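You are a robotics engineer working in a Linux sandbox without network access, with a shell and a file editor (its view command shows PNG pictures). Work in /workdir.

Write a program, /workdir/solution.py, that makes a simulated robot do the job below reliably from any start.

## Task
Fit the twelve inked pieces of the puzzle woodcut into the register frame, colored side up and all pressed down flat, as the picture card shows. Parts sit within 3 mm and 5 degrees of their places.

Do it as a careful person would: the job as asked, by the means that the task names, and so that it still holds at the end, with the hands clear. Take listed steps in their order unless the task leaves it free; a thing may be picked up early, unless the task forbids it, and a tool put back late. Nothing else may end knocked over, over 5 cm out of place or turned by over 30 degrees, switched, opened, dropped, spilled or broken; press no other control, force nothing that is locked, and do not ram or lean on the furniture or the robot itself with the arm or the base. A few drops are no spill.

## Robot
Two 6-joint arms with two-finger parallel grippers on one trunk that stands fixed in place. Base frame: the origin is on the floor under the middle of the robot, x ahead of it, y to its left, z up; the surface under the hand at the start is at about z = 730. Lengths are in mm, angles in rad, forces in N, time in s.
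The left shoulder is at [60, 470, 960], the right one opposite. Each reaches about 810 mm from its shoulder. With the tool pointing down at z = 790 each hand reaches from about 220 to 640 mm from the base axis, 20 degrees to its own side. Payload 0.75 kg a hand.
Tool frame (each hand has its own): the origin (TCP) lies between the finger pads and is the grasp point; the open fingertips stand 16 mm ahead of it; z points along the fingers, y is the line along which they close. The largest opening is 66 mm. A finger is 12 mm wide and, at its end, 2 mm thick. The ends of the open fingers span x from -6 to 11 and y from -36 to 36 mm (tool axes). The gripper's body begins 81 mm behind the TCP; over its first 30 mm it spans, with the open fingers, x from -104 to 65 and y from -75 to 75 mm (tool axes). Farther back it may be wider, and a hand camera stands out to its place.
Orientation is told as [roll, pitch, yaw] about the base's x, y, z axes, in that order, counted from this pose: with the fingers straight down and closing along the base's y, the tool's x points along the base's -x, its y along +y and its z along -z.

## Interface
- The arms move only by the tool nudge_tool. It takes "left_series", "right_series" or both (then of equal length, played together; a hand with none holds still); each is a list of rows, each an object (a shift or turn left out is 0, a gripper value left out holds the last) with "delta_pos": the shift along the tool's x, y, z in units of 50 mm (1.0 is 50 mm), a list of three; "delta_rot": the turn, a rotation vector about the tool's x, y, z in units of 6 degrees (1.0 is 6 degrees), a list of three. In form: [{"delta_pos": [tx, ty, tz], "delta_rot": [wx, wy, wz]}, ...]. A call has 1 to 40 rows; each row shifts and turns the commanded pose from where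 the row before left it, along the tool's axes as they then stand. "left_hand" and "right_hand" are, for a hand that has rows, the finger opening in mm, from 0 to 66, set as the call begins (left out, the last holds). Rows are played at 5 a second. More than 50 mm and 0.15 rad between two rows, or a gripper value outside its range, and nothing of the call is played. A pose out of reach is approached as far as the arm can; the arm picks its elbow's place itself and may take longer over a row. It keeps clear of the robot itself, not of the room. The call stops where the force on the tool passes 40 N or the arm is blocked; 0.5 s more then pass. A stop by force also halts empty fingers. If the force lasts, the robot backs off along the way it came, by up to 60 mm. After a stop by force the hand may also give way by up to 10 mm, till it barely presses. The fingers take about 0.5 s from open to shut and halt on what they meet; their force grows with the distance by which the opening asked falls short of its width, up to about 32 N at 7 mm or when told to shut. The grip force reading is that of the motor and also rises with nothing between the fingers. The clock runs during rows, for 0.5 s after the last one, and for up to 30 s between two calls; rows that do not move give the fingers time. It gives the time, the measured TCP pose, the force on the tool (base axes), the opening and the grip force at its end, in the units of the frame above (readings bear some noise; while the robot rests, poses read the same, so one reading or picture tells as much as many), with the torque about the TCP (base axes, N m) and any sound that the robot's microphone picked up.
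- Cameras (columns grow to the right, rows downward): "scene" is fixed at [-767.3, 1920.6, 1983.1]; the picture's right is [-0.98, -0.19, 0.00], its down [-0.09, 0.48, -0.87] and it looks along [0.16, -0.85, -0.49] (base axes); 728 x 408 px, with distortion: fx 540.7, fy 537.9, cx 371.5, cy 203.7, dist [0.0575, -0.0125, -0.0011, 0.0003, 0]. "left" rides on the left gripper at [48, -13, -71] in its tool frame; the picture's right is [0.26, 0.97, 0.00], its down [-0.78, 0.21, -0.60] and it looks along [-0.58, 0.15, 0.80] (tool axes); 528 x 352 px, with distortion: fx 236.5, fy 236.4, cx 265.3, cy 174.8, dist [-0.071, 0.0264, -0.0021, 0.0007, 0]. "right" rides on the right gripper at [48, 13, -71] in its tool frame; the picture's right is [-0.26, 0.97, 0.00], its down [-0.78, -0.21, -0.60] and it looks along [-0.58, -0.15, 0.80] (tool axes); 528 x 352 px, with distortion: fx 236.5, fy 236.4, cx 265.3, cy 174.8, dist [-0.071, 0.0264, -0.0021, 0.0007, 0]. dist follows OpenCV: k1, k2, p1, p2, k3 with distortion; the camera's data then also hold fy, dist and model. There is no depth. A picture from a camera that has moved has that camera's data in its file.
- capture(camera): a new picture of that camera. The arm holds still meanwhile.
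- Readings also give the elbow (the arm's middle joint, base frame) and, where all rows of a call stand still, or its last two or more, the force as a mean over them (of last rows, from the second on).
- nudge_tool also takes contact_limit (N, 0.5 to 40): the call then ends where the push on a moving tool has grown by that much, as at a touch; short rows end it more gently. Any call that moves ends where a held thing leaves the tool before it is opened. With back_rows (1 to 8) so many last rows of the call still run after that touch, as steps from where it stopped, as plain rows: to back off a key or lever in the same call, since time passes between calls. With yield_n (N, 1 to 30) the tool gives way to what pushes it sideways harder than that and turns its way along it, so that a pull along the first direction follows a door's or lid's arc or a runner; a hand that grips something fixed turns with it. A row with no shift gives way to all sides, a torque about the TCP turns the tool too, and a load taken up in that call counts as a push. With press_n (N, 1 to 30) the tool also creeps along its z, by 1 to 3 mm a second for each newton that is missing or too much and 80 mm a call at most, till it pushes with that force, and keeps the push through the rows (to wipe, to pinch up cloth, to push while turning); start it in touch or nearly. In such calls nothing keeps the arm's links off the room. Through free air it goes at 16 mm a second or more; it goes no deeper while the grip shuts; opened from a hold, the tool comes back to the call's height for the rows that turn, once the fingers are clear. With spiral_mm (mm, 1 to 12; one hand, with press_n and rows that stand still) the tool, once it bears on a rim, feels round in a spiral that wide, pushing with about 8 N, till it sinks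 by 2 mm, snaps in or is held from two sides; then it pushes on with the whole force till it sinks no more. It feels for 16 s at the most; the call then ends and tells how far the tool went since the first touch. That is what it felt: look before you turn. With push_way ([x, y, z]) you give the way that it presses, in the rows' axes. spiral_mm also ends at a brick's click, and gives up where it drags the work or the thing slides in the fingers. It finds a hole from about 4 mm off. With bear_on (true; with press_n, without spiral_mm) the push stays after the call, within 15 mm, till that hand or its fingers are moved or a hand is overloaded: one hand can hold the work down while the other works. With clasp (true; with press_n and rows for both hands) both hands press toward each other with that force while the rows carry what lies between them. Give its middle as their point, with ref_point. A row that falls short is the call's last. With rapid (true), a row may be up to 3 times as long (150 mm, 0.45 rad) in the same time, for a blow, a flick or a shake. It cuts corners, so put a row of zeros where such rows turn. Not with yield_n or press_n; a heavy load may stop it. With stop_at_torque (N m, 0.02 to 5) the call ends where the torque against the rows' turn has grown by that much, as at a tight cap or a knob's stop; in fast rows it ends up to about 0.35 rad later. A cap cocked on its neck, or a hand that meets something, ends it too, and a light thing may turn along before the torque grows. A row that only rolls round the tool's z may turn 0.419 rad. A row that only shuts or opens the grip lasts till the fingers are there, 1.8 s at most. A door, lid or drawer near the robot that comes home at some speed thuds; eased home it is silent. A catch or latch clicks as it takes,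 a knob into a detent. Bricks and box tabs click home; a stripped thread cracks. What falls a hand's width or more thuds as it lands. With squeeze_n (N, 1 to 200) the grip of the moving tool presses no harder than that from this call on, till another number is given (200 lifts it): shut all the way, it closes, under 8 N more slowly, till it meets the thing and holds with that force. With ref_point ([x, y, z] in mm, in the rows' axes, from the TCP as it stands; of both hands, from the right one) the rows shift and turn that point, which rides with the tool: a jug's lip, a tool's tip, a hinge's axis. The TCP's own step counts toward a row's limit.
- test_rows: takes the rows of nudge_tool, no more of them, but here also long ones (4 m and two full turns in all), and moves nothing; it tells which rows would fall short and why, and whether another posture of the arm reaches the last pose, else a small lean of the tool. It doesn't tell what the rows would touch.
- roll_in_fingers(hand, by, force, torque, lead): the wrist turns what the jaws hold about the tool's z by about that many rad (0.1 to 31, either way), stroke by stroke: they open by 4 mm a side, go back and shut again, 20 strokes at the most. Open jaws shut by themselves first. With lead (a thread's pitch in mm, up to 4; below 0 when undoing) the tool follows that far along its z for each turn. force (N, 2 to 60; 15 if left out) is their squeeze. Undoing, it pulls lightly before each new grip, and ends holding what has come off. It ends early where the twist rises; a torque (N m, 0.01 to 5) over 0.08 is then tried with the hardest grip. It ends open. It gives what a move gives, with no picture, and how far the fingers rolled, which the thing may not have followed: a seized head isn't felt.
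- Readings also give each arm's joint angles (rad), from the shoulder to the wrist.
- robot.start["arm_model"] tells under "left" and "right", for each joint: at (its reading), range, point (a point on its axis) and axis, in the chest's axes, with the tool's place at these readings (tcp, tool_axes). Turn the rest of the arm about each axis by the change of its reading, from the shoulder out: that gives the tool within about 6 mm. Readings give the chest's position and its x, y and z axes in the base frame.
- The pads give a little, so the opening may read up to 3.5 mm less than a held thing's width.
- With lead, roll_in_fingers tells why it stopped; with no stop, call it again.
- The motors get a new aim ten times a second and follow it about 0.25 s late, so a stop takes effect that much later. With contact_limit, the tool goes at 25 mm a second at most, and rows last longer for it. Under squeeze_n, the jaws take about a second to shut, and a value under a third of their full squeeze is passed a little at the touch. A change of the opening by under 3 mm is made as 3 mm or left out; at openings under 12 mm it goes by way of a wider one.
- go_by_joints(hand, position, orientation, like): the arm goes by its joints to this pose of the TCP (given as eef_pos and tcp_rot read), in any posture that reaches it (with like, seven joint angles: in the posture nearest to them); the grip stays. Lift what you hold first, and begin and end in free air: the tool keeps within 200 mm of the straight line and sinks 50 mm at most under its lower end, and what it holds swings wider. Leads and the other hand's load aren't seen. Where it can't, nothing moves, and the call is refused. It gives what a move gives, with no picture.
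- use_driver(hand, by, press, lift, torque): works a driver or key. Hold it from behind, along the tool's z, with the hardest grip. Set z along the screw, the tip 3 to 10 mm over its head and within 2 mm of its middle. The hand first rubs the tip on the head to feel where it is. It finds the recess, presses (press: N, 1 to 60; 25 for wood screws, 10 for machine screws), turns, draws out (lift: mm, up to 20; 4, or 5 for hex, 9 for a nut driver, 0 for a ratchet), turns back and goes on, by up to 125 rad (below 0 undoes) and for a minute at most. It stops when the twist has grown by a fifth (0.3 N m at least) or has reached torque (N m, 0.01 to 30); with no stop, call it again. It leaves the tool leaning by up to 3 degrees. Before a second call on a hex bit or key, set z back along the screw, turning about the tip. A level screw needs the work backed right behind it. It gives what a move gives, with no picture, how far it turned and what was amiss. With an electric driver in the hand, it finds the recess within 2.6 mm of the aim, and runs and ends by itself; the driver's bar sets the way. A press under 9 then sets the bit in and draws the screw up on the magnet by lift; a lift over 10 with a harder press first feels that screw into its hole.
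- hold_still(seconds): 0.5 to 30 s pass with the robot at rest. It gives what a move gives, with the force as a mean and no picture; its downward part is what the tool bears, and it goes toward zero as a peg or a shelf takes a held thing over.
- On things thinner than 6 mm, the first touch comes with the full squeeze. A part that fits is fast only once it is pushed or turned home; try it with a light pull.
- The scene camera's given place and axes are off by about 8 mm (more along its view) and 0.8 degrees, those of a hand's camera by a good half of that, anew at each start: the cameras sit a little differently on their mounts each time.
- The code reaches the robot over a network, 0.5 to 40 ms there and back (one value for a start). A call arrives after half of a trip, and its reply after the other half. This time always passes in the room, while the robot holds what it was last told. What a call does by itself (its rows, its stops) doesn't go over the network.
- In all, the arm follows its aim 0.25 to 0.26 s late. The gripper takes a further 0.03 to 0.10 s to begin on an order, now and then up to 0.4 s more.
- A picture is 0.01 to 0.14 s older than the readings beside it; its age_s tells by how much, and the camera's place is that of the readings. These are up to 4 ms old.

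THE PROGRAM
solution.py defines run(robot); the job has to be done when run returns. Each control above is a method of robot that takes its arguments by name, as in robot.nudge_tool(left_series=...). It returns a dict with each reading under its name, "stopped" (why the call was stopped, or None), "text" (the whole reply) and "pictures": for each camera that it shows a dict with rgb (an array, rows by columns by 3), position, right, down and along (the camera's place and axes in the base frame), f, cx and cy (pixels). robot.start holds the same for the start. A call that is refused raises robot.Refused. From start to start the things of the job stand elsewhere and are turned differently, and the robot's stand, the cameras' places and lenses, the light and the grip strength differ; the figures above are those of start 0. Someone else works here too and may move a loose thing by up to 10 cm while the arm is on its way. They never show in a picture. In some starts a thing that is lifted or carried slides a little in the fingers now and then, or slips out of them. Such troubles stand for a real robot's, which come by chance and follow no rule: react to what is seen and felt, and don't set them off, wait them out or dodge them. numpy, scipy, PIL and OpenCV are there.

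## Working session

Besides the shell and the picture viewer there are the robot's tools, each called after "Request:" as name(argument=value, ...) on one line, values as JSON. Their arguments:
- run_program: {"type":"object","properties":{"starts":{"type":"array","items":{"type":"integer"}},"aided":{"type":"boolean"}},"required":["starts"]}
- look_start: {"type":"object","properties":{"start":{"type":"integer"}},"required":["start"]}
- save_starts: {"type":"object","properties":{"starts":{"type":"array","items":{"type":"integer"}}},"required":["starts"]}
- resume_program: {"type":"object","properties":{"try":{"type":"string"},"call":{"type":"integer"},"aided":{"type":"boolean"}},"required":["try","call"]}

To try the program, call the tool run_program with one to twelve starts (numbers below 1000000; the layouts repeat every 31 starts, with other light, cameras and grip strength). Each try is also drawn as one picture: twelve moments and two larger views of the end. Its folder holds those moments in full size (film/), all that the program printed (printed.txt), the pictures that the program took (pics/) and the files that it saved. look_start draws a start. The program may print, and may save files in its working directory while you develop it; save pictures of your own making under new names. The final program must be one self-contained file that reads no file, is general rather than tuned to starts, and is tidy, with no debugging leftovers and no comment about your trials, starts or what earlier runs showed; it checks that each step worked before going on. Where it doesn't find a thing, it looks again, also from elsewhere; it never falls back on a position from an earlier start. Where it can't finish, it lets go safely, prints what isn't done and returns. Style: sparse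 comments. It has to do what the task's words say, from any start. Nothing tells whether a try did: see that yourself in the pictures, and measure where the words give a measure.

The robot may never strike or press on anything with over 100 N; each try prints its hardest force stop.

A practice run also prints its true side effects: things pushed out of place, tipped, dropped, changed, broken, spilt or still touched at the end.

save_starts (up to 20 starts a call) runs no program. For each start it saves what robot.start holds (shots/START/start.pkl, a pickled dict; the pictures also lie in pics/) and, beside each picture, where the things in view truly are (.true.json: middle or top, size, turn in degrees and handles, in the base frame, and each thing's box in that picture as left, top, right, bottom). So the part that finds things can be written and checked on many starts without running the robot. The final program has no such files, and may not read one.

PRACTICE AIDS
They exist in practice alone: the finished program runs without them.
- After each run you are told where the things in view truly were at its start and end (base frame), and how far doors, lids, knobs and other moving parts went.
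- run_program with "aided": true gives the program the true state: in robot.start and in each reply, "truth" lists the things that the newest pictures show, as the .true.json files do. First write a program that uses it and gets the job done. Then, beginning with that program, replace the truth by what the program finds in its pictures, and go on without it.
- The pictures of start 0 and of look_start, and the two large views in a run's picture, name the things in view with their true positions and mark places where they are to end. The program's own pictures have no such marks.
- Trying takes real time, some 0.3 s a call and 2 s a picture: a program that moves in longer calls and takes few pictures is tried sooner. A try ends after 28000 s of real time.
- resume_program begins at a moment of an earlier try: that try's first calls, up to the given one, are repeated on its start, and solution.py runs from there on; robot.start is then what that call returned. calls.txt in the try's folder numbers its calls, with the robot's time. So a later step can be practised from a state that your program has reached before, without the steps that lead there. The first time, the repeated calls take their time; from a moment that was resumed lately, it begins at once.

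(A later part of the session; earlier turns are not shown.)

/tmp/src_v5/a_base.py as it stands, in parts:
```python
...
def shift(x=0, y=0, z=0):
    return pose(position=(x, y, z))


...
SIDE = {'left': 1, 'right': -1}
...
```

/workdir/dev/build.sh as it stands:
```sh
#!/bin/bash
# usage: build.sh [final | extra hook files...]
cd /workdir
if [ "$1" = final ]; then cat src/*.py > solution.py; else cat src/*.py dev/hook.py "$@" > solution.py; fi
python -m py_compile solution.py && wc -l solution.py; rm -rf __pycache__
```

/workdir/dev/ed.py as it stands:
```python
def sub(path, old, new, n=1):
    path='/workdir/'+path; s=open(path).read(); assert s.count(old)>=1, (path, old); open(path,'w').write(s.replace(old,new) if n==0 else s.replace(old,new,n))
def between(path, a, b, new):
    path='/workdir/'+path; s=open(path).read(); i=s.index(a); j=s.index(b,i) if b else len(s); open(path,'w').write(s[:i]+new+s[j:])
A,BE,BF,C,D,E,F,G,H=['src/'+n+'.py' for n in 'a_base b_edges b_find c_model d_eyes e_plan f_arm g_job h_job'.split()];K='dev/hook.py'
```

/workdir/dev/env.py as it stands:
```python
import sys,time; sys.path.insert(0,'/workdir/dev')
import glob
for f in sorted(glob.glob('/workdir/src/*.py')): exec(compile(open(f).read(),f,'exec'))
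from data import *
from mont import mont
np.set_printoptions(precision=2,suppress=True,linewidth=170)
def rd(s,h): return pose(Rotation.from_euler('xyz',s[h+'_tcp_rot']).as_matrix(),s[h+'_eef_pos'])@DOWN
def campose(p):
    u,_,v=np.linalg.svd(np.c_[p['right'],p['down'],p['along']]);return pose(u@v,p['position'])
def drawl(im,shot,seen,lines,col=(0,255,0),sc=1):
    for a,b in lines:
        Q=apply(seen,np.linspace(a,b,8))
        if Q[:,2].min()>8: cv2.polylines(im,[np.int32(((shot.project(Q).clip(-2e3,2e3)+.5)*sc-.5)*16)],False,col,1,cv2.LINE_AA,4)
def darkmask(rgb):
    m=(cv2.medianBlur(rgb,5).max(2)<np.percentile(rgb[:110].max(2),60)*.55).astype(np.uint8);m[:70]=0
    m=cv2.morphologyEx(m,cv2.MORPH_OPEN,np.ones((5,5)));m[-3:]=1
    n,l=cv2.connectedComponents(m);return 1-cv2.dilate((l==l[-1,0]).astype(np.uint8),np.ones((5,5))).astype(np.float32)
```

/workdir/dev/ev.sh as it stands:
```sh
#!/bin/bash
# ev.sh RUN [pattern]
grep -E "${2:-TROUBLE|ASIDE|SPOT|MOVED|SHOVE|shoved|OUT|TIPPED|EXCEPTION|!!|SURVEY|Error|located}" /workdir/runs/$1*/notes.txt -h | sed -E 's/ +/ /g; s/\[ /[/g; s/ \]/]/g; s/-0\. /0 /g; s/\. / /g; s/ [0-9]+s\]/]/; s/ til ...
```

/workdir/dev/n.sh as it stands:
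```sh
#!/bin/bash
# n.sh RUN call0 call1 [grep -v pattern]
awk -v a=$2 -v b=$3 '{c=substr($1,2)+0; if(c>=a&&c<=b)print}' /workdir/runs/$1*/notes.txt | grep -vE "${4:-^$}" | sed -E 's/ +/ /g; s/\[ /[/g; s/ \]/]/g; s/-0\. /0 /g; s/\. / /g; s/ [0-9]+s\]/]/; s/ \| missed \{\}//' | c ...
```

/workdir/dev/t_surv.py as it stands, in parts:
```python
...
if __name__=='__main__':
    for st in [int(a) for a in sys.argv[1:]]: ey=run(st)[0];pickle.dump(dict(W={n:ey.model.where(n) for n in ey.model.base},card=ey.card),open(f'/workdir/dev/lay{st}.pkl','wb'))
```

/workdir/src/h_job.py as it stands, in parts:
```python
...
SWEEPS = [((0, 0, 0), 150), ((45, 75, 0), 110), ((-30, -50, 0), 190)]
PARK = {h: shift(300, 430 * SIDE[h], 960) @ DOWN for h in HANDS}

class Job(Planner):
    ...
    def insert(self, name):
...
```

View /tmp/m.png

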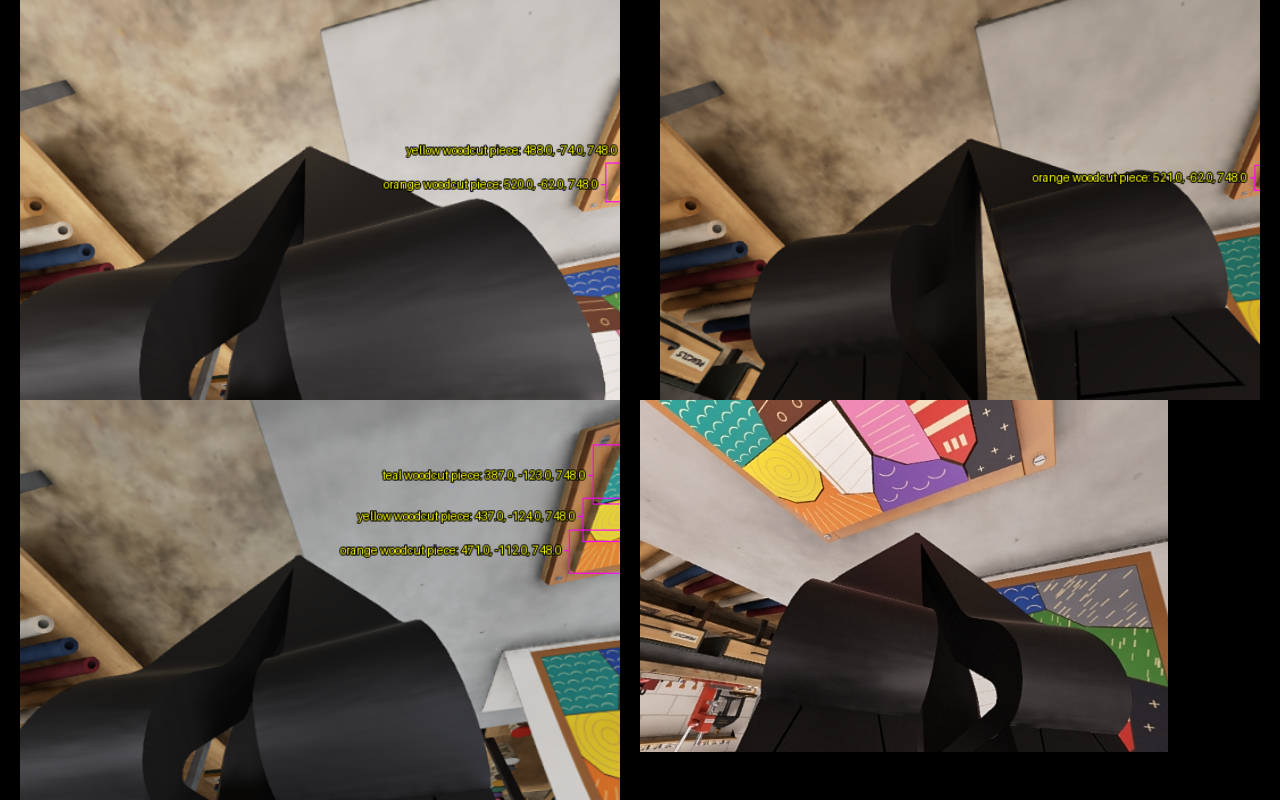

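```bash
cd /workdir && python - <<'EOF'
import sys; sys.path.insert(0,'/workdir/dev')
from ed import *
sub(H,"shift(300, 430 * SIDE[h], 960)","shift(420, 450 * SIDE[h], 990)")
EOF
dev/build.sh
```

```text
2151 solution.py
```

Request:
run_program(starts=[411,444,476,508,542,576], aided=true)

```text
start 411: the program ran to its end; ended at 890 s after 505 calls; force stops 0; side effects: none; picture: runs/030_start411/film.png
truly, at the start (base frame, mm): grey woodcut piece middle [367.0, 310.0, 739.0], turned -112.0 degrees; blue woodcut piece middle [427.0, 193.0, 739.0], turned 16.0 degrees; teal woodcut piece middle [601.0, -218.0, 739.0], turned -32.0 degrees; green woodcut piece middle [350.0, -104.0, 739.0], turned 73.0 degrees; brown woodcut piece middle [613.0, -30.0, 739.0], turned -163.0 degrees; yellow woodcut piece middle [328.0, 112.0, 739.0], turned -83.0 degrees; white woodcut piece middle [357.0, 35.0, 739.0], turned -71.0 degrees; pink woodcut piece middle [619.0, 86.0, 739.0], turned 21.0 degrees; red woodcut piece middle [540.0, 175.0, 739.0], turned 100.0 degrees; black woodcut piece middle [552.0, -319.0, 739.0], turned -143.0 degrees; purple woodcut piece middle [463.0, 321.0, 739.0], turned 147.0 degrees; orange woodcut piece middle [652.0, 316.0, 739.0], turned 81.0 degrees
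truly, at the end (base frame, mm): grey woodcut piece middle [431.0, 53.0, 748.0], turned -90.0 degrees; blue woodcut piece middle [424.0, -12.0, 748.0], turned -90.0 degrees; teal woodcut piece middle [437.0, -73.0, 748.0], turned -90.0 degrees; green woodcut piece middle [457.0, 41.0, 748.0], turned -90.0 degrees; brown woodcut piece middle [652.0, -31.0, 739.0], turned 147.0 degrees; yellow woodcut piece middle [486.0, -74.0, 748.0], turned -90.0 degrees; white woodcut piece middle [496.0, -26.0, 748.0], turned -90.0 degrees; pink woodcut piece middle [494.0, 15.0, 748.0], turned -91.0 degrees; red woodcut piece middle [505.0, 48.0, 748.0], turned -90.0 degrees; black woodcut piece middle [514.0, 64.0, 748.0], turned -90.0 degrees; purple woodcut piece middle [525.0, 8.0, 748.0], turned -90.0 degrees; orange woodcut piece middle [521.0, -62.0, 748.0], turned -90.0 degrees; scrap tray middle [400.0, 510.0, 745.0], turned -90.0 degrees; roller handle middle [610.0, 690.0, 752.0], turned -90.0 degrees; roller spindle middle [430.0, 800.0, 846.0], turned -90.0 degrees
Not in place: brown. Last trouble: there is no way to take it
{'SURVEY:': 1, 'PLAN': 27, 'IN': 11, 'RELEASED': 15, 'TROUBLE': 12, 'SPOT': 1, 'SHOVE': 4, 'PRESS': 11} inside 11
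clock 890.1 calls 505 pics 147 cpu 97

start 444: the program ran to its end; ended at 990 s after 647 calls; force stops 3, the hardest at 40 N; side effects: none; picture: runs/030_start444/film.png
truly, at the start (base frame, mm): grey woodcut piece middle [319.0, 299.0, 739.0], turned 99.0 degrees; blue woodcut piece middle [556.0, -85.0, 739.0], turned 76.0 degrees; teal woodcut piece middle [376.0, -207.0, 739.0], turned -6.0 degrees; green woodcut piece middle [457.0, -238.0, 739.0], turned 95.0 degrees; brown woodcut piece middle [417.0, -361.0, 739.0], turned -92.0 degrees; yellow woodcut piece middle [388.0, 129.0, 739.0], turned -102.0 degrees; white woodcut piece middle [330.0, -322.0, 739.0], turned 100.0 degrees; pink woodcut piece middle [502.0, -342.0, 739.0], turned 142.0 degrees; red woodcut piece middle [289.0, 200.0, 739.0], turned 117.0 degrees; black woodcut piece middle [280.0, -126.0, 739.0], turned -178.0 degrees; purple woodcut piece middle [436.0, 314.0, 739.0], turned 6.0 degrees; orange woodcut piece middle [556.0, 266.0, 739.0], turned 21.0 degrees
truly, at the end (base frame, mm): grey woodcut piece middle [381.0, 3.0, 748.0], turned -90.0 degrees; blue woodcut piece middle [374.0, -61.0, 748.0], turned -90.0 degrees; teal woodcut piece middle [387.0, -122.0, 748.0], turned -90.0 degrees; green woodcut piece middle [407.0, -9.0, 748.0], turned -90.0 degrees; brown woodcut piece middle [395.0, -73.0, 748.0], turned -90.0 degrees; yellow woodcut piece middle [436.0, -124.0, 748.0], turned -90.0 degrees; white woodcut piece middle [443.0, -76.0, 748.0], turned -90.0 degrees; pink woodcut piece middle [444.0, -36.0, 748.0], turned -90.0 degrees; red woodcut piece middle [455.0, -2.0, 748.0], turned -90.0 degrees; black woodcut piece middle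 [464.0, 14.0, 748.0], turned -90.0 degrees; purple woodcut piece middle [475.0, -42.0, 748.0], turned -90.0 degrees; orange woodcut piece middle [471.0, -112.0, 748.0], turned -90.0 degrees; scrap tray middle [350.0, 460.0, 745.0], turned -90.0 degrees; knurled end nut middle [550.0, 560.0, 738.0], turned -90.0 degrees; roller handle middle [560.0, 640.0, 752.0], turned -90.0 degrees
All twelve pieces lie in their places, pressed flat.
{'SURVEY:': 1, 'PLAN': 18, 'IN': 15, 'TROUBLE': 5, 'ASIDE': 4, 'RELEASED': 16, 'SPOT': 8, 'MOVED': 1, 'SHOVE': 9, 'PRESS': 13} inside 12
clock 990.3 calls 647 pics 191 cpu 81

start 476: the program ran to its end; ended at 726 s after 469 calls; force stops 0; side effects: none; picture: runs/030_start476/film.png
truly, at the start (base frame, mm): grey woodcut piece middle [429.0, 449.0, 739.0], turned -39.0 degrees; blue woodcut piece middle [296.0, 147.0, 739.0], turned -49.0 degrees; teal woodcut piece middle [564.0, -166.0, 739.0], turned -115.0 degrees; green woodcut piece middle [563.0, 3.0, 739.0], turned -149.0 degrees; brown woodcut piece middle [480.0, -143.0, 739.0], turned -119.0 degrees; yellow woodcut piece middle [306.0, 28.0, 739.0], turned -50.0 degrees; white woodcut piece middle [379.0, -156.0, 739.0], turned 68.0 degrees; pink woodcut piece middle [527.0, -269.0, 739.0], turned -36.0 degrees; red woodcut piece middle [298.0, 361.0, 739.0], turned -98.0 degrees; black woodcut piece middle [380.0, -49.0, 739.0], turned 91.0 degrees; purple woodcut piece middle [278.0, 241.0, 739.0], turned 103.0 degrees; orange woodcut piece middle [544.0, 286.0, 739.0], turned 73.0 degrees
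truly, at the end (base frame, mm): grey woodcut piece middle [381.0, 153.0, 748.0], turned -90.0 degrees; blue woodcut piece middle [374.0, 89.0, 748.0], turned -90.0 degrees; teal woodcut piece middle [387.0, 28.0, 748.0], turned -90.0 degrees; green woodcut piece middle [407.0, 141.0, 748.0], turned -90.0 degrees; brown woodcut piece middle [395.0, 77.0, 748.0], turned -90.0 degrees; yellow woodcut piece middle [438.0, 26.0, 748.0], turned -90.0 degrees; white woodcut piece middle [444.0, 73.0, 748.0], turned -90.0 degrees; pink woodcut piece middle [443.0, 113.0, 748.0], turned -89.0 degrees; red woodcut piece middle [456.0, 147.0, 748.0], turned -90.0 degrees; black woodcut piece middle [463.0, 164.0, 748.0], turned -90.0 degrees; purple woodcut piece middle [474.0, 108.0, 748.0], turned -89.0 degrees; orange woodcut piece middle [471.0, 38.0, 748.0], turned -90.0 degrees; scrap tray middle [350.0, 610.0, 745.0], turned -90.0 degrees; knurled end nut middle [550.0, 710.0, 738.0], turned -90.0 degrees; roller handle middle [560.0, 790.0, 752.0], turned -90.0 degrees
All twelve pieces lie in their places, pressed flat.
{'SURVEY:': 1, 'PLAN': 14, 'IN': 12, 'RELEASED': 13, 'SHOVE': 5, 'TROUBLE': 1, 'SPOT': 1, 'PRESS': 12} inside 12
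clock 725.6 calls 469 pics 138 cpu 52

start 508: the program ran to its end; ended at 999 s after 661 calls; force stops 0; side effects: none; picture: runs/030_start508/film.png
truly, at the start (base frame, mm): grey woodcut piece middle [479.0, 239.0, 739.0], turned -78.0 degrees; blue woodcut piece middle [531.0, 342.0, 739.0], turned 134.0 degrees; teal woodcut piece middle [304.0, 70.0, 739.0], turned 35.0 degrees; green woodcut piece middle [402.0, -80.0, 739.0], turned 165.0 degrees; brown woodcut piece middle [295.0, -121.0, 739.0], turned -58.0 degrees; yellow woodcut piece middle [307.0, 259.0, 739.0], turned -27.0 degrees; white woodcut piece middle [294.0, -215.0, 739.0], turned -15.0 degrees; pink woodcut piece middle [501.0, -140.0, 739.0], turned 24.0 degrees; red woodcut piece middle [417.0, 334.0, 739.0], turned 18.0 degrees; black woodcut piece middle [555.0, 10.0, 739.0], turned 50.0 degrees; purple woodcut piece middle [494.0, 434.0, 739.0], turned -32.0 degrees; orange woodcut piece middle [587.0, 162.0, 739.0], turned 93.0 degrees; picture card middle [772.0, 117.0, 863.0], turned -96.0 degrees
truly, at the end (base frame, mm): grey woodcut piece middle [381.0, 153.0, 748.0], turned -90.0 degrees; blue woodcut piece middle [487.0, 244.0, 742.0], turned 67.0 degrees; teal woodcut piece middle [387.0, 27.0, 748.0], turned -90.0 degrees; green woodcut piece middle [407.0, 140.0, 748.0], turned -90.0 degrees; brown woodcut piece middle [394.0, 77.0, 748.0], turned -89.0 degrees; yellow woodcut piece middle [438.0, 26.0, 748.0], turned -90.0 degrees; white woodcut piece middle [445.0, 74.0, 748.0], turned -90.0 degrees; pink woodcut piece middle [443.0, 116.0, 748.0], turned -88.0 degrees; red woodcut piece middle [455.0, 147.0, 748.0], turned -90.0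 degrees; black woodcut piece middle [464.0, 164.0, 748.0], turned -90.0 degrees; purple woodcut piece middle [475.0, 107.0, 748.0], turned -90.0 degrees; orange woodcut piece middle [471.0, 38.0, 748.0], turned -90.0 degrees; scrap tray middle [350.0, 610.0, 745.0], turned -90.0 degrees; knurled end nut middle [550.0, 710.0, 738.0], turned -90.0 degrees
Not in place: blue. Last trouble: stopped in row 7 (left hand): the held thing left the tool; the commanded pose is now the measured one
{'SURVEY:': 1, 'PLAN': 18, 'IN': 11, 'RELEASED': 14, 'TROUBLE': 5, 'SPOT': 8, 'SHOVE': 2, 'MOVED': 2, 'PRESS': 12} inside 11
clock 999.2 calls 661 pics 228 cpu 77

start 542: the program ran to its end; ended at 767 s after 458 calls; force stops 0; side effects: none; picture: runs/030_start542/film.png
truly, at the start (base frame, mm): grey woodcut piece middle [465.0, 413.0, 739.0], turned 102.0 degrees; blue woodcut piece middle [380.0, 226.0, 739.0], turned -163.0 degrees; teal woodcut piece middle [486.0, -150.0, 739.0], turned -127.0 degrees; green woodcut piece middle [311.0, -89.0, 739.0], turned -12.0 degrees; brown woodcut piece middle [636.0, -220.0, 739.0], turned 139.0 degrees; yellow woodcut piece middle [394.0, 319.0, 739.0], turned 118.0 degrees; white woodcut piece middle [526.0, -60.0, 739.0], turned -10.0 degrees; pink woodcut piece middle [455.0, -238.0, 739.0], turned 93.0 degrees; red woodcut piece middle [558.0, 188.0, 739.0], turned -41.0 degrees; black woodcut piece middle [294.0, 14.0, 739.0], turned -34.0 degrees; purple woodcut piece middle [324.0, 462.0, 739.0], turned -95.0 degrees; orange woodcut piece middle [558.0, 378.0, 739.0], turned -121.0 degrees; picture card middle [743.0, 136.0, 863.0], turned -89.0 degrees
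truly, at the end (base frame, mm): grey woodcut piece middle [381.0, 153.0, 748.0], turned -90.0 degrees; blue woodcut piece middle [374.0, 89.0, 748.0], turned -90.0 degrees; teal woodcut piece middle [387.0, 28.0, 748.0], turned -90.0 degrees; green woodcut piece middle [407.0, 141.0, 748.0], turned -90.0 degrees; brown woodcut piece middle [396.0, 76.0, 748.0], turned -89.0 degrees; yellow woodcut piece middle [438.0, 26.0, 748.0], turned -90.0 degrees; white woodcut piece middle [445.0, 74.0, 748.0], turned -90.0 degrees; pink woodcut piece middle [443.0, 113.0, 748.0], turned -90.0 degrees; red woodcut piece middle [455.0, 146.0, 748.0], turned -90.0 degrees; black woodcut piece middle [463.0, 164.0, 748.0], turned -90.0 degrees; purple woodcut piece middle [475.0, 108.0, 748.0], turned -90.0 degrees; orange woodcut piece middle [471.0, 38.0, 748.0], turned -90.0 degrees; scrap tray middle [350.0, 610.0, 745.0], turned -90.0 degrees; knurled end nut middle [550.0, 710.0, 738.0], turned -90.0 degrees; roller handle middle [560.0, 790.0, 752.0], turned -90.0 degrees
All twelve pieces lie in their places, pressed flat.
{'SURVEY:': 1, 'PLAN': 14, 'IN': 12, 'RELEASED': 13, 'SHOVE': 4, 'SPOT': 3, 'MOVED': 1, 'PRESS': 12} inside 12
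clock 767.3 calls 458 pics 135 cpu 57

start 576: the program ran to its end; ended at 967 s after 559 calls; force stops 0; side effects: none; picture: runs/030_start576/film.png
truly, at the start (base frame, mm): grey woodcut piece middle [385.0, 93.0, 739.0], turned 15.0 degrees; blue woodcut piece middle [414.0, 282.0, 739.0], turned 15.0 degrees; teal woodcut piece middle [577.0, -198.0, 739.0], turned 132.0 degrees; green woodcut piece middle [391.0, -133.0, 739.0], turned -47.0 degrees; brown woodcut piece middle [493.0, -190.0, 739.0], turned -106.0 degrees; yellow woodcut piece middle [575.0, 259.0, 739.0], turned -58.0 degrees; white woodcut piece middle [428.0, -286.0, 739.0], turned -140.0 degrees; pink woodcut piece middle [686.0, -210.0, 739.0], turned -4.0 degrees; red woodcut piece middle [472.0, 399.0, 739.0], turned 17.0 degrees; black woodcut piece middle [404.0, -11.0, 739.0], turned -83.0 degrees; purple woodcut piece middle [679.0, 142.0, 739.0], turned -148.0 degrees; orange woodcut piece middle [638.0, 389.0, 739.0], turned -34.0 degrees
truly, at the end (base frame, mm): grey woodcut piece middle [481.0, 103.0, 748.0], turned -90.0 degrees; blue woodcut piece middle [474.0, 40.0, 748.0], turned -90.0 degrees; teal woodcut piece middle [487.0, -23.0, 748.0], turned -90.0 degrees; green woodcut piece middle [508.0, 90.0, 748.0], turned -90.0 degrees; brown woodcut piece middle [496.0, 28.0, 748.0], turned -90.0 degrees; yellow woodcut piece middle [536.0, -24.0, 748.0], turned -90.0 degrees; white woodcut piece middle [544.0, 24.0, 748.0], turned -90.0 degrees; pink woodcut piece middle [542.0, 64.0, 748.0], turned -91.0 degrees; red woodcut piece middle [557.0, 98.0, 748.0], turned -90.0 degrees; black woodcut piece middle [564.0, 114.0, 748.0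], turned -90.0 degrees; purple woodcut piece middle [575.0, 59.0, 748.0], turned -90.0 degrees; orange woodcut piece middle [571.0, -12.0, 748.0], turned -90.0 degrees; scrap tray middle [450.0, 560.0, 745.0], turned -90.0 degrees; knurled end nut middle [650.0, 660.0, 738.0], turned -90.0 degrees; roller handle middle [660.0, 740.0, 752.0], turned -90.0 degrees; roller spindle middle [480.0, 850.0, 846.0], turned -90.0 degrees
All twelve pieces lie in their places, pressed flat.
{'SURVEY:': 1, 'PLAN': 18, 'IN': 12, 'RELEASED': 17, 'SHOVE': 5, 'TROUBLE': 1, 'SPOT': 1, 'PRESS': 12} inside 12
clock 966.7 calls 559 pics 153 cpu 61
```

```bash
cd /workdir && echo == 411; dev/ev.sh 030_start411 'brown' | grep -v look | head -24; echo == 508; dev/ev.sh 030_start508 'blue|TROUBLE|!!' | grep -v look | head -40
```

```text
== 411
[129 p48] PLAN brown right g 252 cost 3.9 w 30.3 lean -36 at [613.6 -33.9 730 0 0 -163.6] stage None
[132 p49] place brown at [614 -33.9 730 0 0 -163.4] true [613 -30 739.] yaw -163.0 tilt 0
[138 p50] SPOT brown True at [652.5 -35.3 730 0 0 146.6] true [652 -31 739.] yaw 147.0 tilt 0
[138 p50] located brown at [652.5 -35.3 730 0 0 146.6] true [652 -31 739.] yaw 147.0 tilt 0
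[138 p50] PLAN brown None
[140 p51] located brown at [652.6 -35.2 730 0 0 146.6] true [652 -31 739.] yaw 147.0 tilt 0
[140 p51] PLAN brown None
[142 p52] located brown at [652.7 -35.2 730 0 0 146.6] true [652 -31 739.] yaw 147.0 tilt 0
[142 p52] PLAN brown None
[144 p53] located brown at [652.7 -35.2 730 0 0 146.6] true [652 -31 739.] yaw 147.0 tilt 0
[144 p53] PLAN brown None
[146 p54] located brown at [652.7 -35.2 730 0 0 146.6] true [652 -31 739.] yaw 147.0 tilt 0
[146 p54] PLAN brown None
[410 p129] PLAN brown None
[412 p130] located brown at [654.5 -36.8 730 0 0 146.5] true [652 -31 739.] yaw 147.0 tilt 0
[412 p130] PLAN brown None
[416 p131] located brown at [654.5 -36.8 730 0 0 146.5] true [652 -31 739.] yaw 147.0 tilt 0
[416 p131] PLAN brown None
[418 p132] located brown at [654.5 -36.9 730 0 0 146.5] true [652 -31 739.] yaw 147.0 tilt 0
[418 p132] PLAN brown None
[420 p133] located brown at [654.5 -36.9 730 0 0 146.5] true [652 -31 739.] yaw 147.0 tilt 0
[420 p133] PLAN brown None
[422 p134] located brown at [654.4 -37 730 0 0 146.5] true [652 -31 739.] yaw 147.0 tilt 0
[422 p134] PLAN brown None
== 508
[65 p27] PLAN blue left g 9 cost 1.3 w 23.2 lean 0 at [527.9 345.3 730 0 0 133.8] stage None
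[67 p28] place blue at [527.8 345 730 0 0 133.8] true [531 342 739.] yaw 134.0 tilt 0
[72 p29] hold blue change [-0.1 -0.4 -0.2 -0.6 -0.1 0.3] at [527.9 345.6 770.3 -0.1 -0.8 134.1] true [532 342 780.] yaw 134.0 tilt 0
[73 p29] !! stopped in row 21 (left hand): the held thing left the tool; the commanded pose is now the measured one []
[73 p29] TROUBLE stopped in row 21 (left hand): the held thing left the tool; the commanded pose is now the measured one
[77 p30] refit blue False
[77 p30] find_tipped blue False
[77 p30] SPOT blue False unknown true [487 244 742.] yaw 67.0 tilt 90
[79 p31] refit blue False
[79 p31] find_tipped blue False
[79 p31] SPOT blue False unknown true [487 244 742.] yaw 67.0 tilt 90
[81 p32] refit blue False
[81 p32] find_tipped blue False
[81 p32] SPOT blue False unknown true [487 244 742.] yaw 67.0 tilt 90
[83 p33] refit blue False
[83 p33] find_tipped blue False
[83 p33] SPOT blue False unknown true [487 244 742.] yaw 67.0 tilt 90
[85 p34] refit blue False
[85 p34] find_tipped blue False
[85 p34] SPOT blue False unknown true [487 244 742.] yaw 67.0 tilt 90
[87 p35] refit blue False
[87 p35] find_tipped blue False
[87 p35] SPOT blue False unknown true [487 244 742.] yaw 67.0 tilt 90
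[144 p63] TROUBLE it is not to be seen
[201 p91] TROUBLE it is not to be seen
[258 p119] TROUBLE it is not to be seen
[280 p126] RELEASED teal off [0.5 -0.6 0 0 0 0.] true [387 28 748.] yaw -90.0 tilt 0 TIPPED blue 90
[299 p133] RELEASED green off [2 1.5 0.1 0 0 -0.4] true [410 138 748.] yaw -90.0 tilt 0 TIPPED blue 90
[308 p135] shoved green by [-1.9 1.6 -0.] off [0.2 -0.5 0 0 0 -0.9] TIPPED blue 90
[332 p143] RELEASED brown off [0.4 -2.3 0.1 0 0 0.6] true [394 77 748.] yaw -89.0 tilt 0 TIPPED blue 90
[349 p147] RELEASED orange at [557.6 253.3 730 0 0 150.2] true [560 250 739.] yaw 150.0 tilt 0 TIPPED blue 90
[371 p154] RELEASED orange off [0.6 0.5 0 0 0 -0.2] true [471 38 748.] yaw -90.0 tilt 0 TIPPED blue 90
[399 p163] RELEASED yellow off [0.1 1.2 0 0 0 0.3] true [438 27 748.] yaw -90.0 tilt 0 TIPPED blue 90
[420 p170] RELEASED purple off [1.3 0.8 0.1 0 0 0.1] true [475 108 748.] yaw -90.0 tilt 0 TIPPED blue 90
[442 p177] RELEASED black off [0.6 0.4 0 0 0 -0.3] unsure true [464 163 748.] yaw -90.0 tilt 0 TIPPED blue 90
[460 p181] RELEASED white at [296.8 -46.1 730 0 0 -0.2] true [298 -48 739.] yaw -1.0 tilt 0 TIPPED blue 90
[483 p188] RELEASED white off [-1.3 -0.5 0.1 0 0 0.] true [444 77 748.] yaw -90.0 tilt 0 TIPPED blue 90
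[504 p195] RELEASED red off [0.1 -1.7 0.1 0 0 -1.7] true [455 146 748.] yaw -92.0 tilt 0 TIPPED blue 90
[513 p197] shoved white by [0.5 -2.6 -0.] off [1 0.2 0.1 0 0 -0.2] TIPPED blue 90
[535 p202] RELEASED pink at [297.1 -47.4 730 0 0 119.7] true [298 -50 739.] yaw 119.0 tilt 0 TIPPED blue 90
```

```bash
cd /workdir && echo == 444; dev/ev.sh 030_start444 'TROUBLE|ASIDE|SPOT|MOVED|OUT|TIPPED|EXCEPTION|!!|Error|PLAN| IN '; for s in 476 576; do dev/ev.sh 030_start$s 'TROUBLE|SPOT'; done
```

```text
== 444
[62 p29] PLAN grey left g 8 cost 0.7 w 34.7 lean -4 at [316.7 298.9 730 0 0 98.3] stage None
[76 p34] IN grey way flat [1.8 1.8] room 2.6 off [2.7 1.3 14.6 0 -0.5 0.2] foot 14.8
[88 p38] TROUBLE it does not get past the rail
[88 p38] ASIDE grey
[98 p40] SPOT grey True at [276.4 -5.1 739 0 0 -90.1] true [282 -5 739.] yaw -90.0 tilt 0
[98 p40] PLAN grey right g 29 cost 0.7 w 34.7 lean -4 at [276.4 -5.1 739 0 0 -90.1] stage None
[101 p41] SPOT grey True at [279.7 -8.9 730 0 0 -89.9] true [282 -5 739.] yaw -90.0 tilt 0
[101 p41] MOVED grey at [279.7 -8.9 730 0 0 -89.9] true [282 -5 739.] yaw -90.0 tilt 0
[101 p41] PLAN grey right g 29 cost 0.7 w 34.7 lean -4 at [279.7 -8.9 730 0 0 -89.9] stage None
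[114 p46] IN grey way flat [1.8 1.8] room 2.6 off [1.9 1 12.8 -0.3 0 0.1] foot 12.9
[121 p48] PLAN blue right g 26 cost 1.5 w 23.2 lean -16 at [552.9 -90.4 730 0 0 75.9] stage None
[135 p53] IN blue way flat [1.5 1.8] room 2.6 off [3.4 -0.3 12.2 -0.6 -0.6 -0.2] foot 12.8
[143 p55] PLAN teal right g 9 cost 0.0 w 49.2 lean 0 at [373.2 -210.4 730 0 0 -5.9] stage None
[156 p60] IN teal way flat [0.8 1.] room 2.6 off [1.6 -0.5 13.9 -0.3 -0.1 0.1] foot 14.1
[163 p62] PLAN green right g 10 cost 1.1 w 35.0 lean 4 at [454.3 -242.4 730 0 0 95.] stage None
[177 p67] IN green way flat [1.8 1.8] room 2.6 off [2 1.1 13.4 -0.3 -0.5 0.] foot 13.8
[183 p69] PLAN brown right g 9 cost 0.9 w 31.2 lean 0 at [414.2 -364.9 730 0 0 -91.7] stage None
[196 p74] IN brown way flat [0 6.] room 2.4 off [-0.3 5.9 13.6 0.2 0.3 0.2] foot 13.8
[202 p76] PLAN orange left g 9 cost 2.3 w 53.2 lean 0 at [552.9 264 730 0 0 20.6] stage [276.5 36.4]
[218 p80] PLAN orange right g 9 cost 2.3 w 53.2 lean 0 at [278.2 34.4 733.4 -1.3 -0.7 -0.9] stage None
[221 p81] SPOT orange True at [279.9 32.2 730 0 0 -0.4] true [283 36 739.] yaw 0.0 tilt 0
[232 p85] IN orange way flat [-1.8 -1.8] room 2.6 off [-1.4 -2 13.9 -0.2 0 -0.2] foot 14.0
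[249 p90] PLAN yellow right g 85 cost 1.8 w 48.2 lean -32 at [385.3 125.3 730 0 0 -102.7] stage None
[264 p95] IN yellow way -15 [-3.5 2.] room 1.1 off [2.6 -1.5 13 0.7 3.4 -0.1] foot 14.7
[271 p97] PLAN purple left g 358 cost 6.2 w 47.9 lean -32 at [432.7 312.3 729.9 0 0 5.9] stage None
[286 p102] IN purple way flat [-2.5 -1.8] room 2.6 off [-3.9 -1.8 12.8 -0.1 0.2 0.2] foot 12.9
[290 p103] !! stopped in row 4 (left hand): the force on the tool passed its limit at 40 N (the readings are from after the stop); the commanded pose is now the measured 
[290 p103] TROUBLE stopped in row 4 (left hand): the force on the tool passed its limit at 40 N (the readings are from after the stop); the commanded pose is now the meas
[292 p103] ASIDE purple
[301 p105] PLAN purple left g 105 cost 4.0 w 29.8 lean -36 at [477.6 118.8 730 0 0 -88.3] stage None
[314 p110] IN purple way flat [-2.5 -1.8] room 2.6 off [-3.3 -3.2 12 -0.3 0.1 -0.1] foot 12.1
[318 p111] !! stopped in row 4 (left hand): the force on the tool passed its limit at 40 N (the readings are from after the stop); the commanded pose is now the measured 
[318 p111] TROUBLE stopped in row 4 (left hand): the force on the tool passed its limit at 40 N (the readings are from after the stop); the commanded pose is now the meas
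[320 p111] ASIDE purple
[329 p113] PLAN purple left g 63 cost 3.8 w 46.0 lean -36 at [476.9 116.4 730 0 0 -87.8] stage None
[342 p118] IN purple way flat [-2.5 -1.8] room 2.6 off [-2.4 -0.6 15 0.5 -0.3 -0.1] foot 15.5
[346 p119] !! stopped in row 4 (left hand): the force on the tool passed its limit at 40 N (the readings are from after the stop); the commanded pose is now the measured 
[346 p119] TROUBLE stopped in row 4 (left hand): the force on the tool passed its limit at 40 N (the readings are from after the stop); the commanded pose is now the meas
[348 p119] !! stopped (left hand): the held thing left the tool; the commanded pose is now the measured one []
[348 p119] ASIDE purple
[355 p120] RELEASED purple at [475 118.8 730.1 0 0 -90.1] unsure true [458 -53 753.] yaw -101.0 tilt 28 TIPPED purple 28
[358 p121] SPOT purple False unknown true [458 -53 753.] yaw -101.0 tilt 28
[360 p122] SPOT purple False unknown true [458 -53 753.] yaw -101.0 tilt 28
[362 p123] SPOT purple False unknown true [458 -53 753.] yaw -101.0 tilt 28
[364 p124] SPOT purple True off [5.6 -9.9 1.6 22.4 9.9 0.7] true [458 -53 753.] yaw -101.0 tilt 28
[375 p127] SPOT purple True off [-7 -8.7 0 0 0 -6.7] true [465 -33 748.] yaw -97.0 tilt 0
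[412 p135] PLAN black left g 25 cost 0.9 w 21.1 lean -20 at [274.5 -127.2 730 0 0 -178.] stage None
[427 p140] IN black way flat [-0.5 1.] room 2.6 off [-0.5 0.3 13.2 -0.5 -0.4 -0.5] foot 13.5
[437 p143] PLAN white right g 29 cost 0.0 w 41.2 lean -4 at [325 -321.9 730 0 0 100.4] stage None
[445 p144] !! stopped in row 6 (right hand): the held thing left the tool; the commanded pose is now the measured one []
[445 p144] TROUBLE stopped in row 6 (right hand): the held thing left the tool; the commanded pose is now the measured one
[461 p148] PLAN white right g 10 cost 0.0 w 41.2 lean 4 at [325.9 -317.4 730 0 0 94.4] stage None
[476 p153] IN white way -165 [2 0.8] room 1.2 off [0 -1.7 12.7 1.1 -3.9 -0.2] foot 14.5
[492 p157] PLAN red left g 67 cost 1.7 w 28.0 lean -20 at [283.9 200.5 730 0 0 117.1] stage None
[509 p162] IN red way -150 [2.8 1.] room 1.1 off [-0.1 -1.3 11.6 2.5 -4.4 -0.1] foot 13.2
[542 p170] PLAN pink right g 10 cost 0.4 w 38.9 lean 4 at [497.6 -339.6 730 0 0 142.6] stage None
[557 p175] IN pink way -60 [-0.2 1.] room 1.6 off [1.3 -2.2 11.5 2.5 1 -0.] foot 13.1
[146 p52] TROUBLE stopped in row 11 (right hand): the held thing left the tool; the commanded pose is now the measured one
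[150 p53] SPOT brown True off [22.4 65.2 0 0 0 -11.8] true [462 55 748.] yaw -102.0 tilt 0
[133 p45] TROUBLE stopped in row 7 (left hand): the held thing left the tool; the commanded pose is now the measured one
[301 p90] SPOT orange True off [-2.1 -1.6 0 0 0 4.] true [569 -9 748.] yaw -86.0 tilt 0
```

```bash
cd /workdir && dev/n.sh 030_start444 74 92; echo; dev/n.sh 030_start444 282 293;  dev/n.sh 030_start444 314 319; dev/n.sh 030_start444 342 350
```

```text
[74 p33] look left seen grey | missed {'frame': 0.11, 'yellow': 1.0}
[74 p33] hold grey change [0 -0.1 0 -0.2 -0.1 0.] off [3.4 1.2 26.7 0 -0.1 -0.1] true [384 -5 766.] yaw -90.0 tilt 2
[75 p33] slide C by [0.5 1.6 -12.7] err [-0.5 -0.8 0.4] F [0.1, -1.5, 1.9]
[76 p34] look left seen grey | missed {'yellow': 1.0}
[76 p34] hold grey change [0.1 0 0.1 0 -0.3 0.1] off [2.7 1.3 14.6 0 -0.5 0.2] true [384 -4 754.] yaw -90.0 tilt 2
[76 p34] IN grey way flat [1.8 1.8] room 2.6 off [2.7 1.3 14.6 0 -0.5 0.2] foot 14.8
[77 p34] slide C by [0 -0.1 -9.8] err [0.1 0.1 3.4] F [-3.6, 6.4, 4.4]
[78 p34] slide C by [-0.1 -0.1 -5.4] err [1.9 -1.9 5.5] F [-4.2, 7.2, 6.6]
[79 p35] look left seen grey | missed {'yellow': 0.94}
[79 p35] hold grey change [0.2 0 0.1 0.3 -0.3 -0.5] off [4.8 3.3 8.4 0.6 -0.8 -0.5] true [385 -6 748.] yaw -90.0 tilt 0
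[80 p35] slide C by [0.1 -0.2 -3.6] err [0.5 -0.7 3.4] F [-5.2, 6.9, 4.6]
[81 p35] slide C by [-0.5 0.7 -5.4] err [1.3 -1.4 5.5] F [-4.9, 6.9, 6.2]
[82 p36] look left seen grey | missed {'yellow': 0.94}
[82 p36] hold grey change [0.1 0 0 -0.1 -0.6 0.] off [6.4 4.6 8.3 0.3 -1.1 0.1] true [387 -7 748.] yaw -90.0 tilt 0
[83 p36] slide C by [0.1 -0.3 -3.5] err [0.6 -0.7 3.4] F [-5.1, 7.2, 4.7]
[84 p36] slide C by [-0.6 0.7 -5.4] err [0.9 -1 5.4] F [-3.6, 5.6, 6.7]
[85 p37] look left seen grey | missed {'frame': 0.11, 'yellow': 0.96}
[85 p37] hold grey change [0.1 0 0 0 -0.6 -0.] off [7.7 5.6 8.2 0.2 -1 0.2] true [388 -9 748.] yaw -90.0 tilt 0
[86 p37] slide C by [0 -0.2 -3.4] err [1 -1.3 3.4] F [-5.4, 6.7, 4.3]
[87 p37] slide C by [-1 1.3 -5.4] err [1.4 -1.7 5.1] F [-1.0, 2.4, 11.8]
[88 p38] look left seen grey | missed {'frame': 0.13, 'yellow': 0.96}
[88 p38] hold grey change [0.1 0 0.1 -0.1 -0.6 0.1] off [9.6 7 7.9 0.2 -1.2 0.4] true [389 -11 748.] yaw -89.0 tilt 0
[88 p38] TROUBLE it does not get past the rail
[88 p38] ASIDE grey
[89 p38] slide by [0 0 23.7] err [-0.6 0.4 0.4] F [1.3, -1.0, -3.1]
[90 p38] travel left err [-0.1 0.3 1.2] q [1.1, 0.69, 1.47, 0.12, 0.83, 2.6]
[91 p38] slide by [0.1 -0.3 -31.2] err [0.4 0.2 1.3] F [0.7, -0.7, 1.5]
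[92 p38] slide C by [-0.4 -0.2 -11.3] err [1.1 -1.3 8.] F [-4.1, 6.9, 14.3]
[92 p38] letting grey at [277.8 -5.9 738 -0.3 -0.5 -90.]

[282 p100] look left seen purple | missed {'frame': 0.26, 'brown': 0.67, 'green': 0.33, 'yellow': 0.56, 'blue': 0.57, 'teal': 0.73, 'orange': 0.32}
[282 p100] hold purple change [0.1 0 0 -0.2 -0.3 0.1] off [-0.7 -0.3 29.9 -0.2 -0.3 0.] true [477 -43 773.] yaw -90.0 tilt 1
[283 p100] slide by [-1.5 1.7 -3.9] err [1 0.6 -0.4] F [9.4, -9.5, -4.0]
[284 p101] look left seen purple | missed {'frame': 0.25, 'brown': 0.71, 'green': 0.31, 'yellow': 0.5, 'blue': 0.57, 'teal': 0.63, 'orange': 0.3}
[284 p101] hold purple change [0 0 0 0 -0.1 0.] off [-3.1 -0.8 25.6 0 0 0.3] true [476 -40 769.] yaw -90.0 tilt 1
[285 p101] slide C by [-1 -0.6 -11.6] err [0 1.4 -1.2] F [-5.6, 5.2, 1.6]
[286 p102] look left seen purple | missed {'frame': 0.21, 'brown': 0.78, 'yellow': 0.42, 'blue': 0.63, 'teal': 0.46}
[286 p102] hold purple change [0 0 0 -0.1 0 0.] off [-3.9 -1.8 12.8 -0.1 0.2 0.2] true [475 -39 756.] yaw -90.0 tilt 1
[286 p102] IN purple way flat [-2.5 -1.8] room 2.6 off [-3.9 -1.8 12.8 -0.1 0.2 0.2] foot 12.9
[287 p102] slide C by [-0.1 0 -8.] err [-0.7 -0.4 0.3] F [-1.1, 0.8, 2.6]
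[288 p103] look left seen purple | missed {'frame': 0.16, 'brown': 0.8, 'yellow': 0.36, 'blue': 0.61, 'teal': 0.33, 'orange': 0.35}
[288 p103] hold purple change [0.1 0 0 0.2 -0.5 -0.] off [-3.4 -2.5 5.1 0.2 -0.6 -0.1] true [475 -39 748.] yaw -90.0 tilt 0
[289 p103] slide C by [5.1 -6.2 -3.2] err [-4.6 2.5 2.3] F [-17.3, 20.3, 13.4]
[290 p103] !! stopped in row 4 (left hand): the force on the tool passed its limit at 40 N (the readings are from after the stop); the commanded pose is now the measured 
[290 p103] TROUBLE stopped in row 4 (left hand): the force on the tool passed its limit at 40 N (the readings are from after the stop); the commanded pose is now the meas
[292 p103] ASIDE purple
[293 p103] travel left err [0.6 -0.8 0.5] q [0.55, 0.73, 1.46, 0.66, 0.74, 1.76]
[314 p110] look left seen purple | missed {'frame': 0.21, 'brown': 0.84, 'green': 0.38, 'blue': 1.0}
[314 p110] hold purple change [0 0 0 0 -0.1 0.] off [-3.3 -3.2 12 -0.3 0.1 -0.1] true [473 -40 757.] yaw -90.0 tilt 1
[314 p110] IN purple way flat [-2.5 -1.8] room 2.6 off [-3.3 -3.2 12 -0.3 0.1 -0.1] foot 12.1
[315 p110] slide C by [-0.1 0 -7.2] err [0 -0.1 -0.7] F [0.1, -0.7, 1.2]
[316 p111] look left seen purple | missed {'frame': 0.16, 'brown': 0.76, 'green': 0.4, 'blue': 0.67}
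[316 p111] hold purple change [0 0 0 0 -0.1 -0.] off [-3.2 -3.3 4.2 0 -0.3 -0.1] true [473 -40 749.] yaw -90.0 tilt 1
[317 p111] slide C by [5.8 -5.9 -2.2] err [-3.7 3.2 0.7] F [-18.6, 21.0, 11.2]
[318 p111] !! stopped in row 4 (left hand): the force on the tool passed its limit at 40 N (the readings are from after the stop); the commanded pose is now the measured 
[318 p111] TROUBLE stopped in row 4 (left hand): the force on the tool passed its limit at 40 N (the readings are from after the stop); the commanded pose is now the meas
[342 p118] look left seen purple teal | missed {'frame': 0.24, 'brown': 0.8, 'yellow': 0.42, 'blue': 0.67}
[342 p118] hold purple change [-0.2 0.2 -0.3 0 0 0.] off [-2.4 -0.6 15 0.5 -0.3 -0.1] true [475 -41 761.] yaw -90.0 tilt 0
[342 p118] IN purple way flat [-2.5 -1.8] room 2.6 off [-2.4 -0.6 15 0.5 -0.3 -0.1] foot 15.5
[343 p118] slide C by [-0.3 -0.1 -10.3] err [-1.1 1.3 -0.9] F [-5.6, 5.8, 1.9]
[344 p119] look left seen purple teal | missed {'frame': 0.13, 'brown': 0.89, 'yellow': 0.32, 'blue': 0.69}
[344 p119] hold purple change [-0.3 0.2 -0.4 0.2 0.6 -0.2] off [-4 -2 3.5 0 0.6 -0.2] true [473 -40 750.] yaw -90.0 tilt 1
[345 p119] slide C by [4.6 -6.5 -1.3] err [-2.9 3.2 0.4] F [-15.9, 18.6, 10.2]
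[346 p119] !! stopped in row 4 (left hand): the force on the tool passed its limit at 40 N (the readings are from after the stop); the commanded pose is now the measured 
[346 p119] TROUBLE stopped in row 4 (left hand): the force on the tool passed its limit at 40 N (the readings are from after the stop); the commanded pose is now the meas
[348 p119] !! stopped (left hand): the held thing left the tool; the commanded pose is now the measured one []
[348 p119] ASIDE purple
[349 p119] travel left err [0.9 2.9 -3.1] q [0.51, 0.75, 1.46, 0.74, 0.8, 1.66]
[350 p119] slide by [-0.9 -2.9 -26.9] err [-2.1 2.4 -3.4] F [-3.1, 2.6, 2.8]
```

```bash
cd /workdir && dev/n.sh 030_start444 0 73 'slide' | cut -c1-150; cat dev/show.py dev/m2.py; cat dev/t_surv.py | head -40
```

```text
[5 p1] grip 0 -> 0.0 26.0
[20 p8] grip 66 -> 65.5 0.2
[22 p9] grip 0 -> 0.0 26.0
[26 p11] grip 0 -> 0.0 24.9
[41 p18] grip 66 -> 66.0 0.1
[43 p19] grip 0 -> 0.0 25.8
[44 p20] SURVEY: missing ['black']
[45 p20] travel right err [-0.5 -0.3 -1.1] q [0.38, -0.24, 2.35, 0.04, 1.13, 0.56]
[46 p21] look right seen frame green teal white
[47 p21] travel right err [0.3 -0.4 -0.3] q [0.32, 0.03, 2.05, -0.04, 1.05, 0.54]
[48 p22] look right seen frame brown pink green white
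[49 p22] travel right err [-0.2 1 -0.4] q [0.24, 0.41, 1.5, -0.04, 1.22, 0.46]
[50 p23] look right seen pink
[51 p23] travel right err [0 0.1 -0.] q [0.24, 0.64, 1.14, -0.15, 1.16, 0.5]
[52 p24] look right seen
[53 p24] travel right err [0.7 0.8 0.3] q [0.49, 0.72, 1.01, -0.18, 1.14, 0.49]
[54 p25] look right seen
[55 p25] travel right err [1.6 0.8 0.9] q [0.52, 0.59, 1.19, -0.04, 1.34, 0.48]
[56 p26] look right seen frame brown pink green blue
[57 p26] travel right err [1 -1.3 0.6] q [0.67, 0.22, 1.78, -0.04, 1.13, 0.36]
[58 p27] look right seen frame brown pink green teal white
[59 p27] travel right err [0.6 -0.5 0.4] q [0.87, 0.07, 1.99, 0.01, 1.2, 0.28]
[60 p28] look right seen frame brown yellow white
[61 p28] travel right err [0.1 -1.4 1.1] q [1.01, 0.34, 1.83, -0.04, 0.95, 0.18]
[62 p29] look right seen frame green teal red black
[62 p29] located black at [276.7 -130.4 730 0 0 -178.2] true [280 -126 739.] yaw -178.0 tilt 0
[62 p29] PLAN grey left g 8 cost 0.7 w 34.7 lean -4 at [316.7 298.9 730 0 0 98.3] stage None
[63 p29] travel right err [0.1 0.4 -0.6] q [0.09, 0.03, 1.77, -0.05, 1.32, 0.05]
[64 p29] travel left err [0.6 1.1 0.4] q [0.64, 0.28, 2.18, -0.11, 0.73, -0.74]
[65 p30] look left seen purple yellow grey | missed {'red': 0.82}
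[65 p30] place grey at [316 299.1 730 0 0 98.5] true [319 299 739.] yaw 99.0 tilt 0
[68 p30] grip 0 -> 33.6 32.7
[70 p31] look left seen purple yellow grey red
[70 p31] hold grey change [-0.3 -1.2 0.1 0.3 0.8 0.2] at [316.5 298.7 770 -0.3 0.8 98.7] true [319 299 779.] yaw 99.0 tilt 0
[71 p31] travel left err [-1.7 0.1 -0.] q [0.95, 0.92, 1.02, 0.06, 1.17, 2.45]
[72 p32] look left seen | missed {'yellow': 1.0, 'grey': 0.73, 'red': 0.47}
[72 p32] refit grey True
[72 p32] hold grey change [-7.7 0.2 -0.9 0 8.7 -2.4] off [-7.8 -1.5 30.1 0 9.2 -2.5] true [381 5 770.] yaw -92.0 tilt 11
from env import *
import os
def log(run): return pickle.load(open(glob.glob(f'/workdir/runs/{run}*/log.pkl')[0],'rb'))
def revive(e):
    p=dict(e['pic']);p['rgb']=cv2.imdecode(p['rgb'],1);sh=Shot(p,e['h'],e['width']);sh.q=e['q']
    ey=Eyes();m=ey.model
    for k,v in e['model'].items(): setattr(m,k,dict(v) if isinstance(v,dict) else v.astype(float))
    ey.grey=dict(e['grey']);ey.card=e['card'];ey.table={h:np.zeros((3000,3)) for h in HANDS}
    return ey,sh
def draw(e,sc=1,prior=True):
    ey,sh=revive(e);m=ey.model;im=cv2.resize(np.uint8(sh.rgb),None,fx=sc,fy=sc,interpolation=cv2.INTER_CUBIC)
    if prior and ey.grey:
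        for n in m.base: drawl(im,sh,m.sight(sh.hand,n)[0],LINES[n],(255,0,255),sc)
        ey.read(sh)
        for n,f in sh.seen.items(): drawl(im,sh,m.sight(sh.hand,n)[0],LINES[n],(0,255,0),sc)
    return im
if __name__=='__main__':
    P={e['n']:e for e in log(sys.argv[1]) if e['kind']=='pic'};ns=[int(a) for a in sys.argv[2:]];sc=float(os.environ.get('SC',1))
    mont([draw(P[n],sc,not os.environ.get('RAW')) for n in ns],min(len(ns),int(os.environ.get('COLS',3))),labels=ns)
from show import *
ims=[];lab=[]
for a in sys.argv[1:]:
    run,ns=a.split(':');P={e['n']:e for e in log(run) if e['kind']=='pic'}
    for n in ns.split(','): ims.append(draw(P[int(n)],float(os.environ.get('SC',1)),not os.environ.get('RAW')));lab.append(run[-2:]+':'+n)
mont(ims,min(len(ims),int(os.environ.get('COLS',3))),labels=lab)
from env import *
F=pickle.load(open('finger.pkl','rb'))
def mk(e):
    h=e['h'];sh=Shot(e['pic'],h,e['s'][h+'_grip_width']);sh.q=backward(h,rd(e['s'],h));return sh
def run(st,verbose=False):
    L,tr=load(st);ey=Eyes();m=ey.model;t0=time.time();shots=[mk(e) for e in L]
    for e in L[:2]: m.mount[e['h']]=inverse(rd(e['s'],e['h']))@campose(e['pic'])
    k=[sum(ey.learn_mount(s) for s in shots[16:] if s.hand==h and s.opening>50) for h in HANDS]
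    ey.survey(shots[:16]);t1=time.time()
    def errs():
        E={}
        for n in PIECES:
            if n in m.base: W=m.where(n);E[n]=np.r_[W[:2,3]-tr[n]['centre'][:2],wrap(yaw_of(W)-tr[n]['yaw']*DEG)/DEG]
        return E
    E=errs();A=np.array(list(E.values()));md=np.median(A,0)
    for sh in shots[16:]: ey.read(sh)
    miss=[(i,n,round(v,1)) for i,s in enumerate(shots) for n,v in s.missed.items() if v>.7]
    W=m.where('frame') if 'frame' in m.base else np.eye(4)
    print(st,k,'lost',[n for n in BODIES if n not in m.base],'bad',[(n,e.round()) for n,e in E.items() if np.abs(e-md).max()>7],'med',md.round(1),'card',ey.card is not None and np.r_[ey.card[:2,3],yaw_of(ey.card)/DEG].round(),'seen',sum(len(s.seen) for s in shots),'miss',len(miss),[f'{i}{n}' for i,n,v in miss][:6],round(t1-t0))
    return ey,shots,W
if __name__=='__main__':
    for st in [int(a) for a in sys.argv[1:]]: ey=run(st)[0];pickle.dump(dict(W={n:ey.model.where(n) for n in ey.model.base},card=ey.card),open(f'/workdir/dev/lay{st}.pkl','wb'))
```

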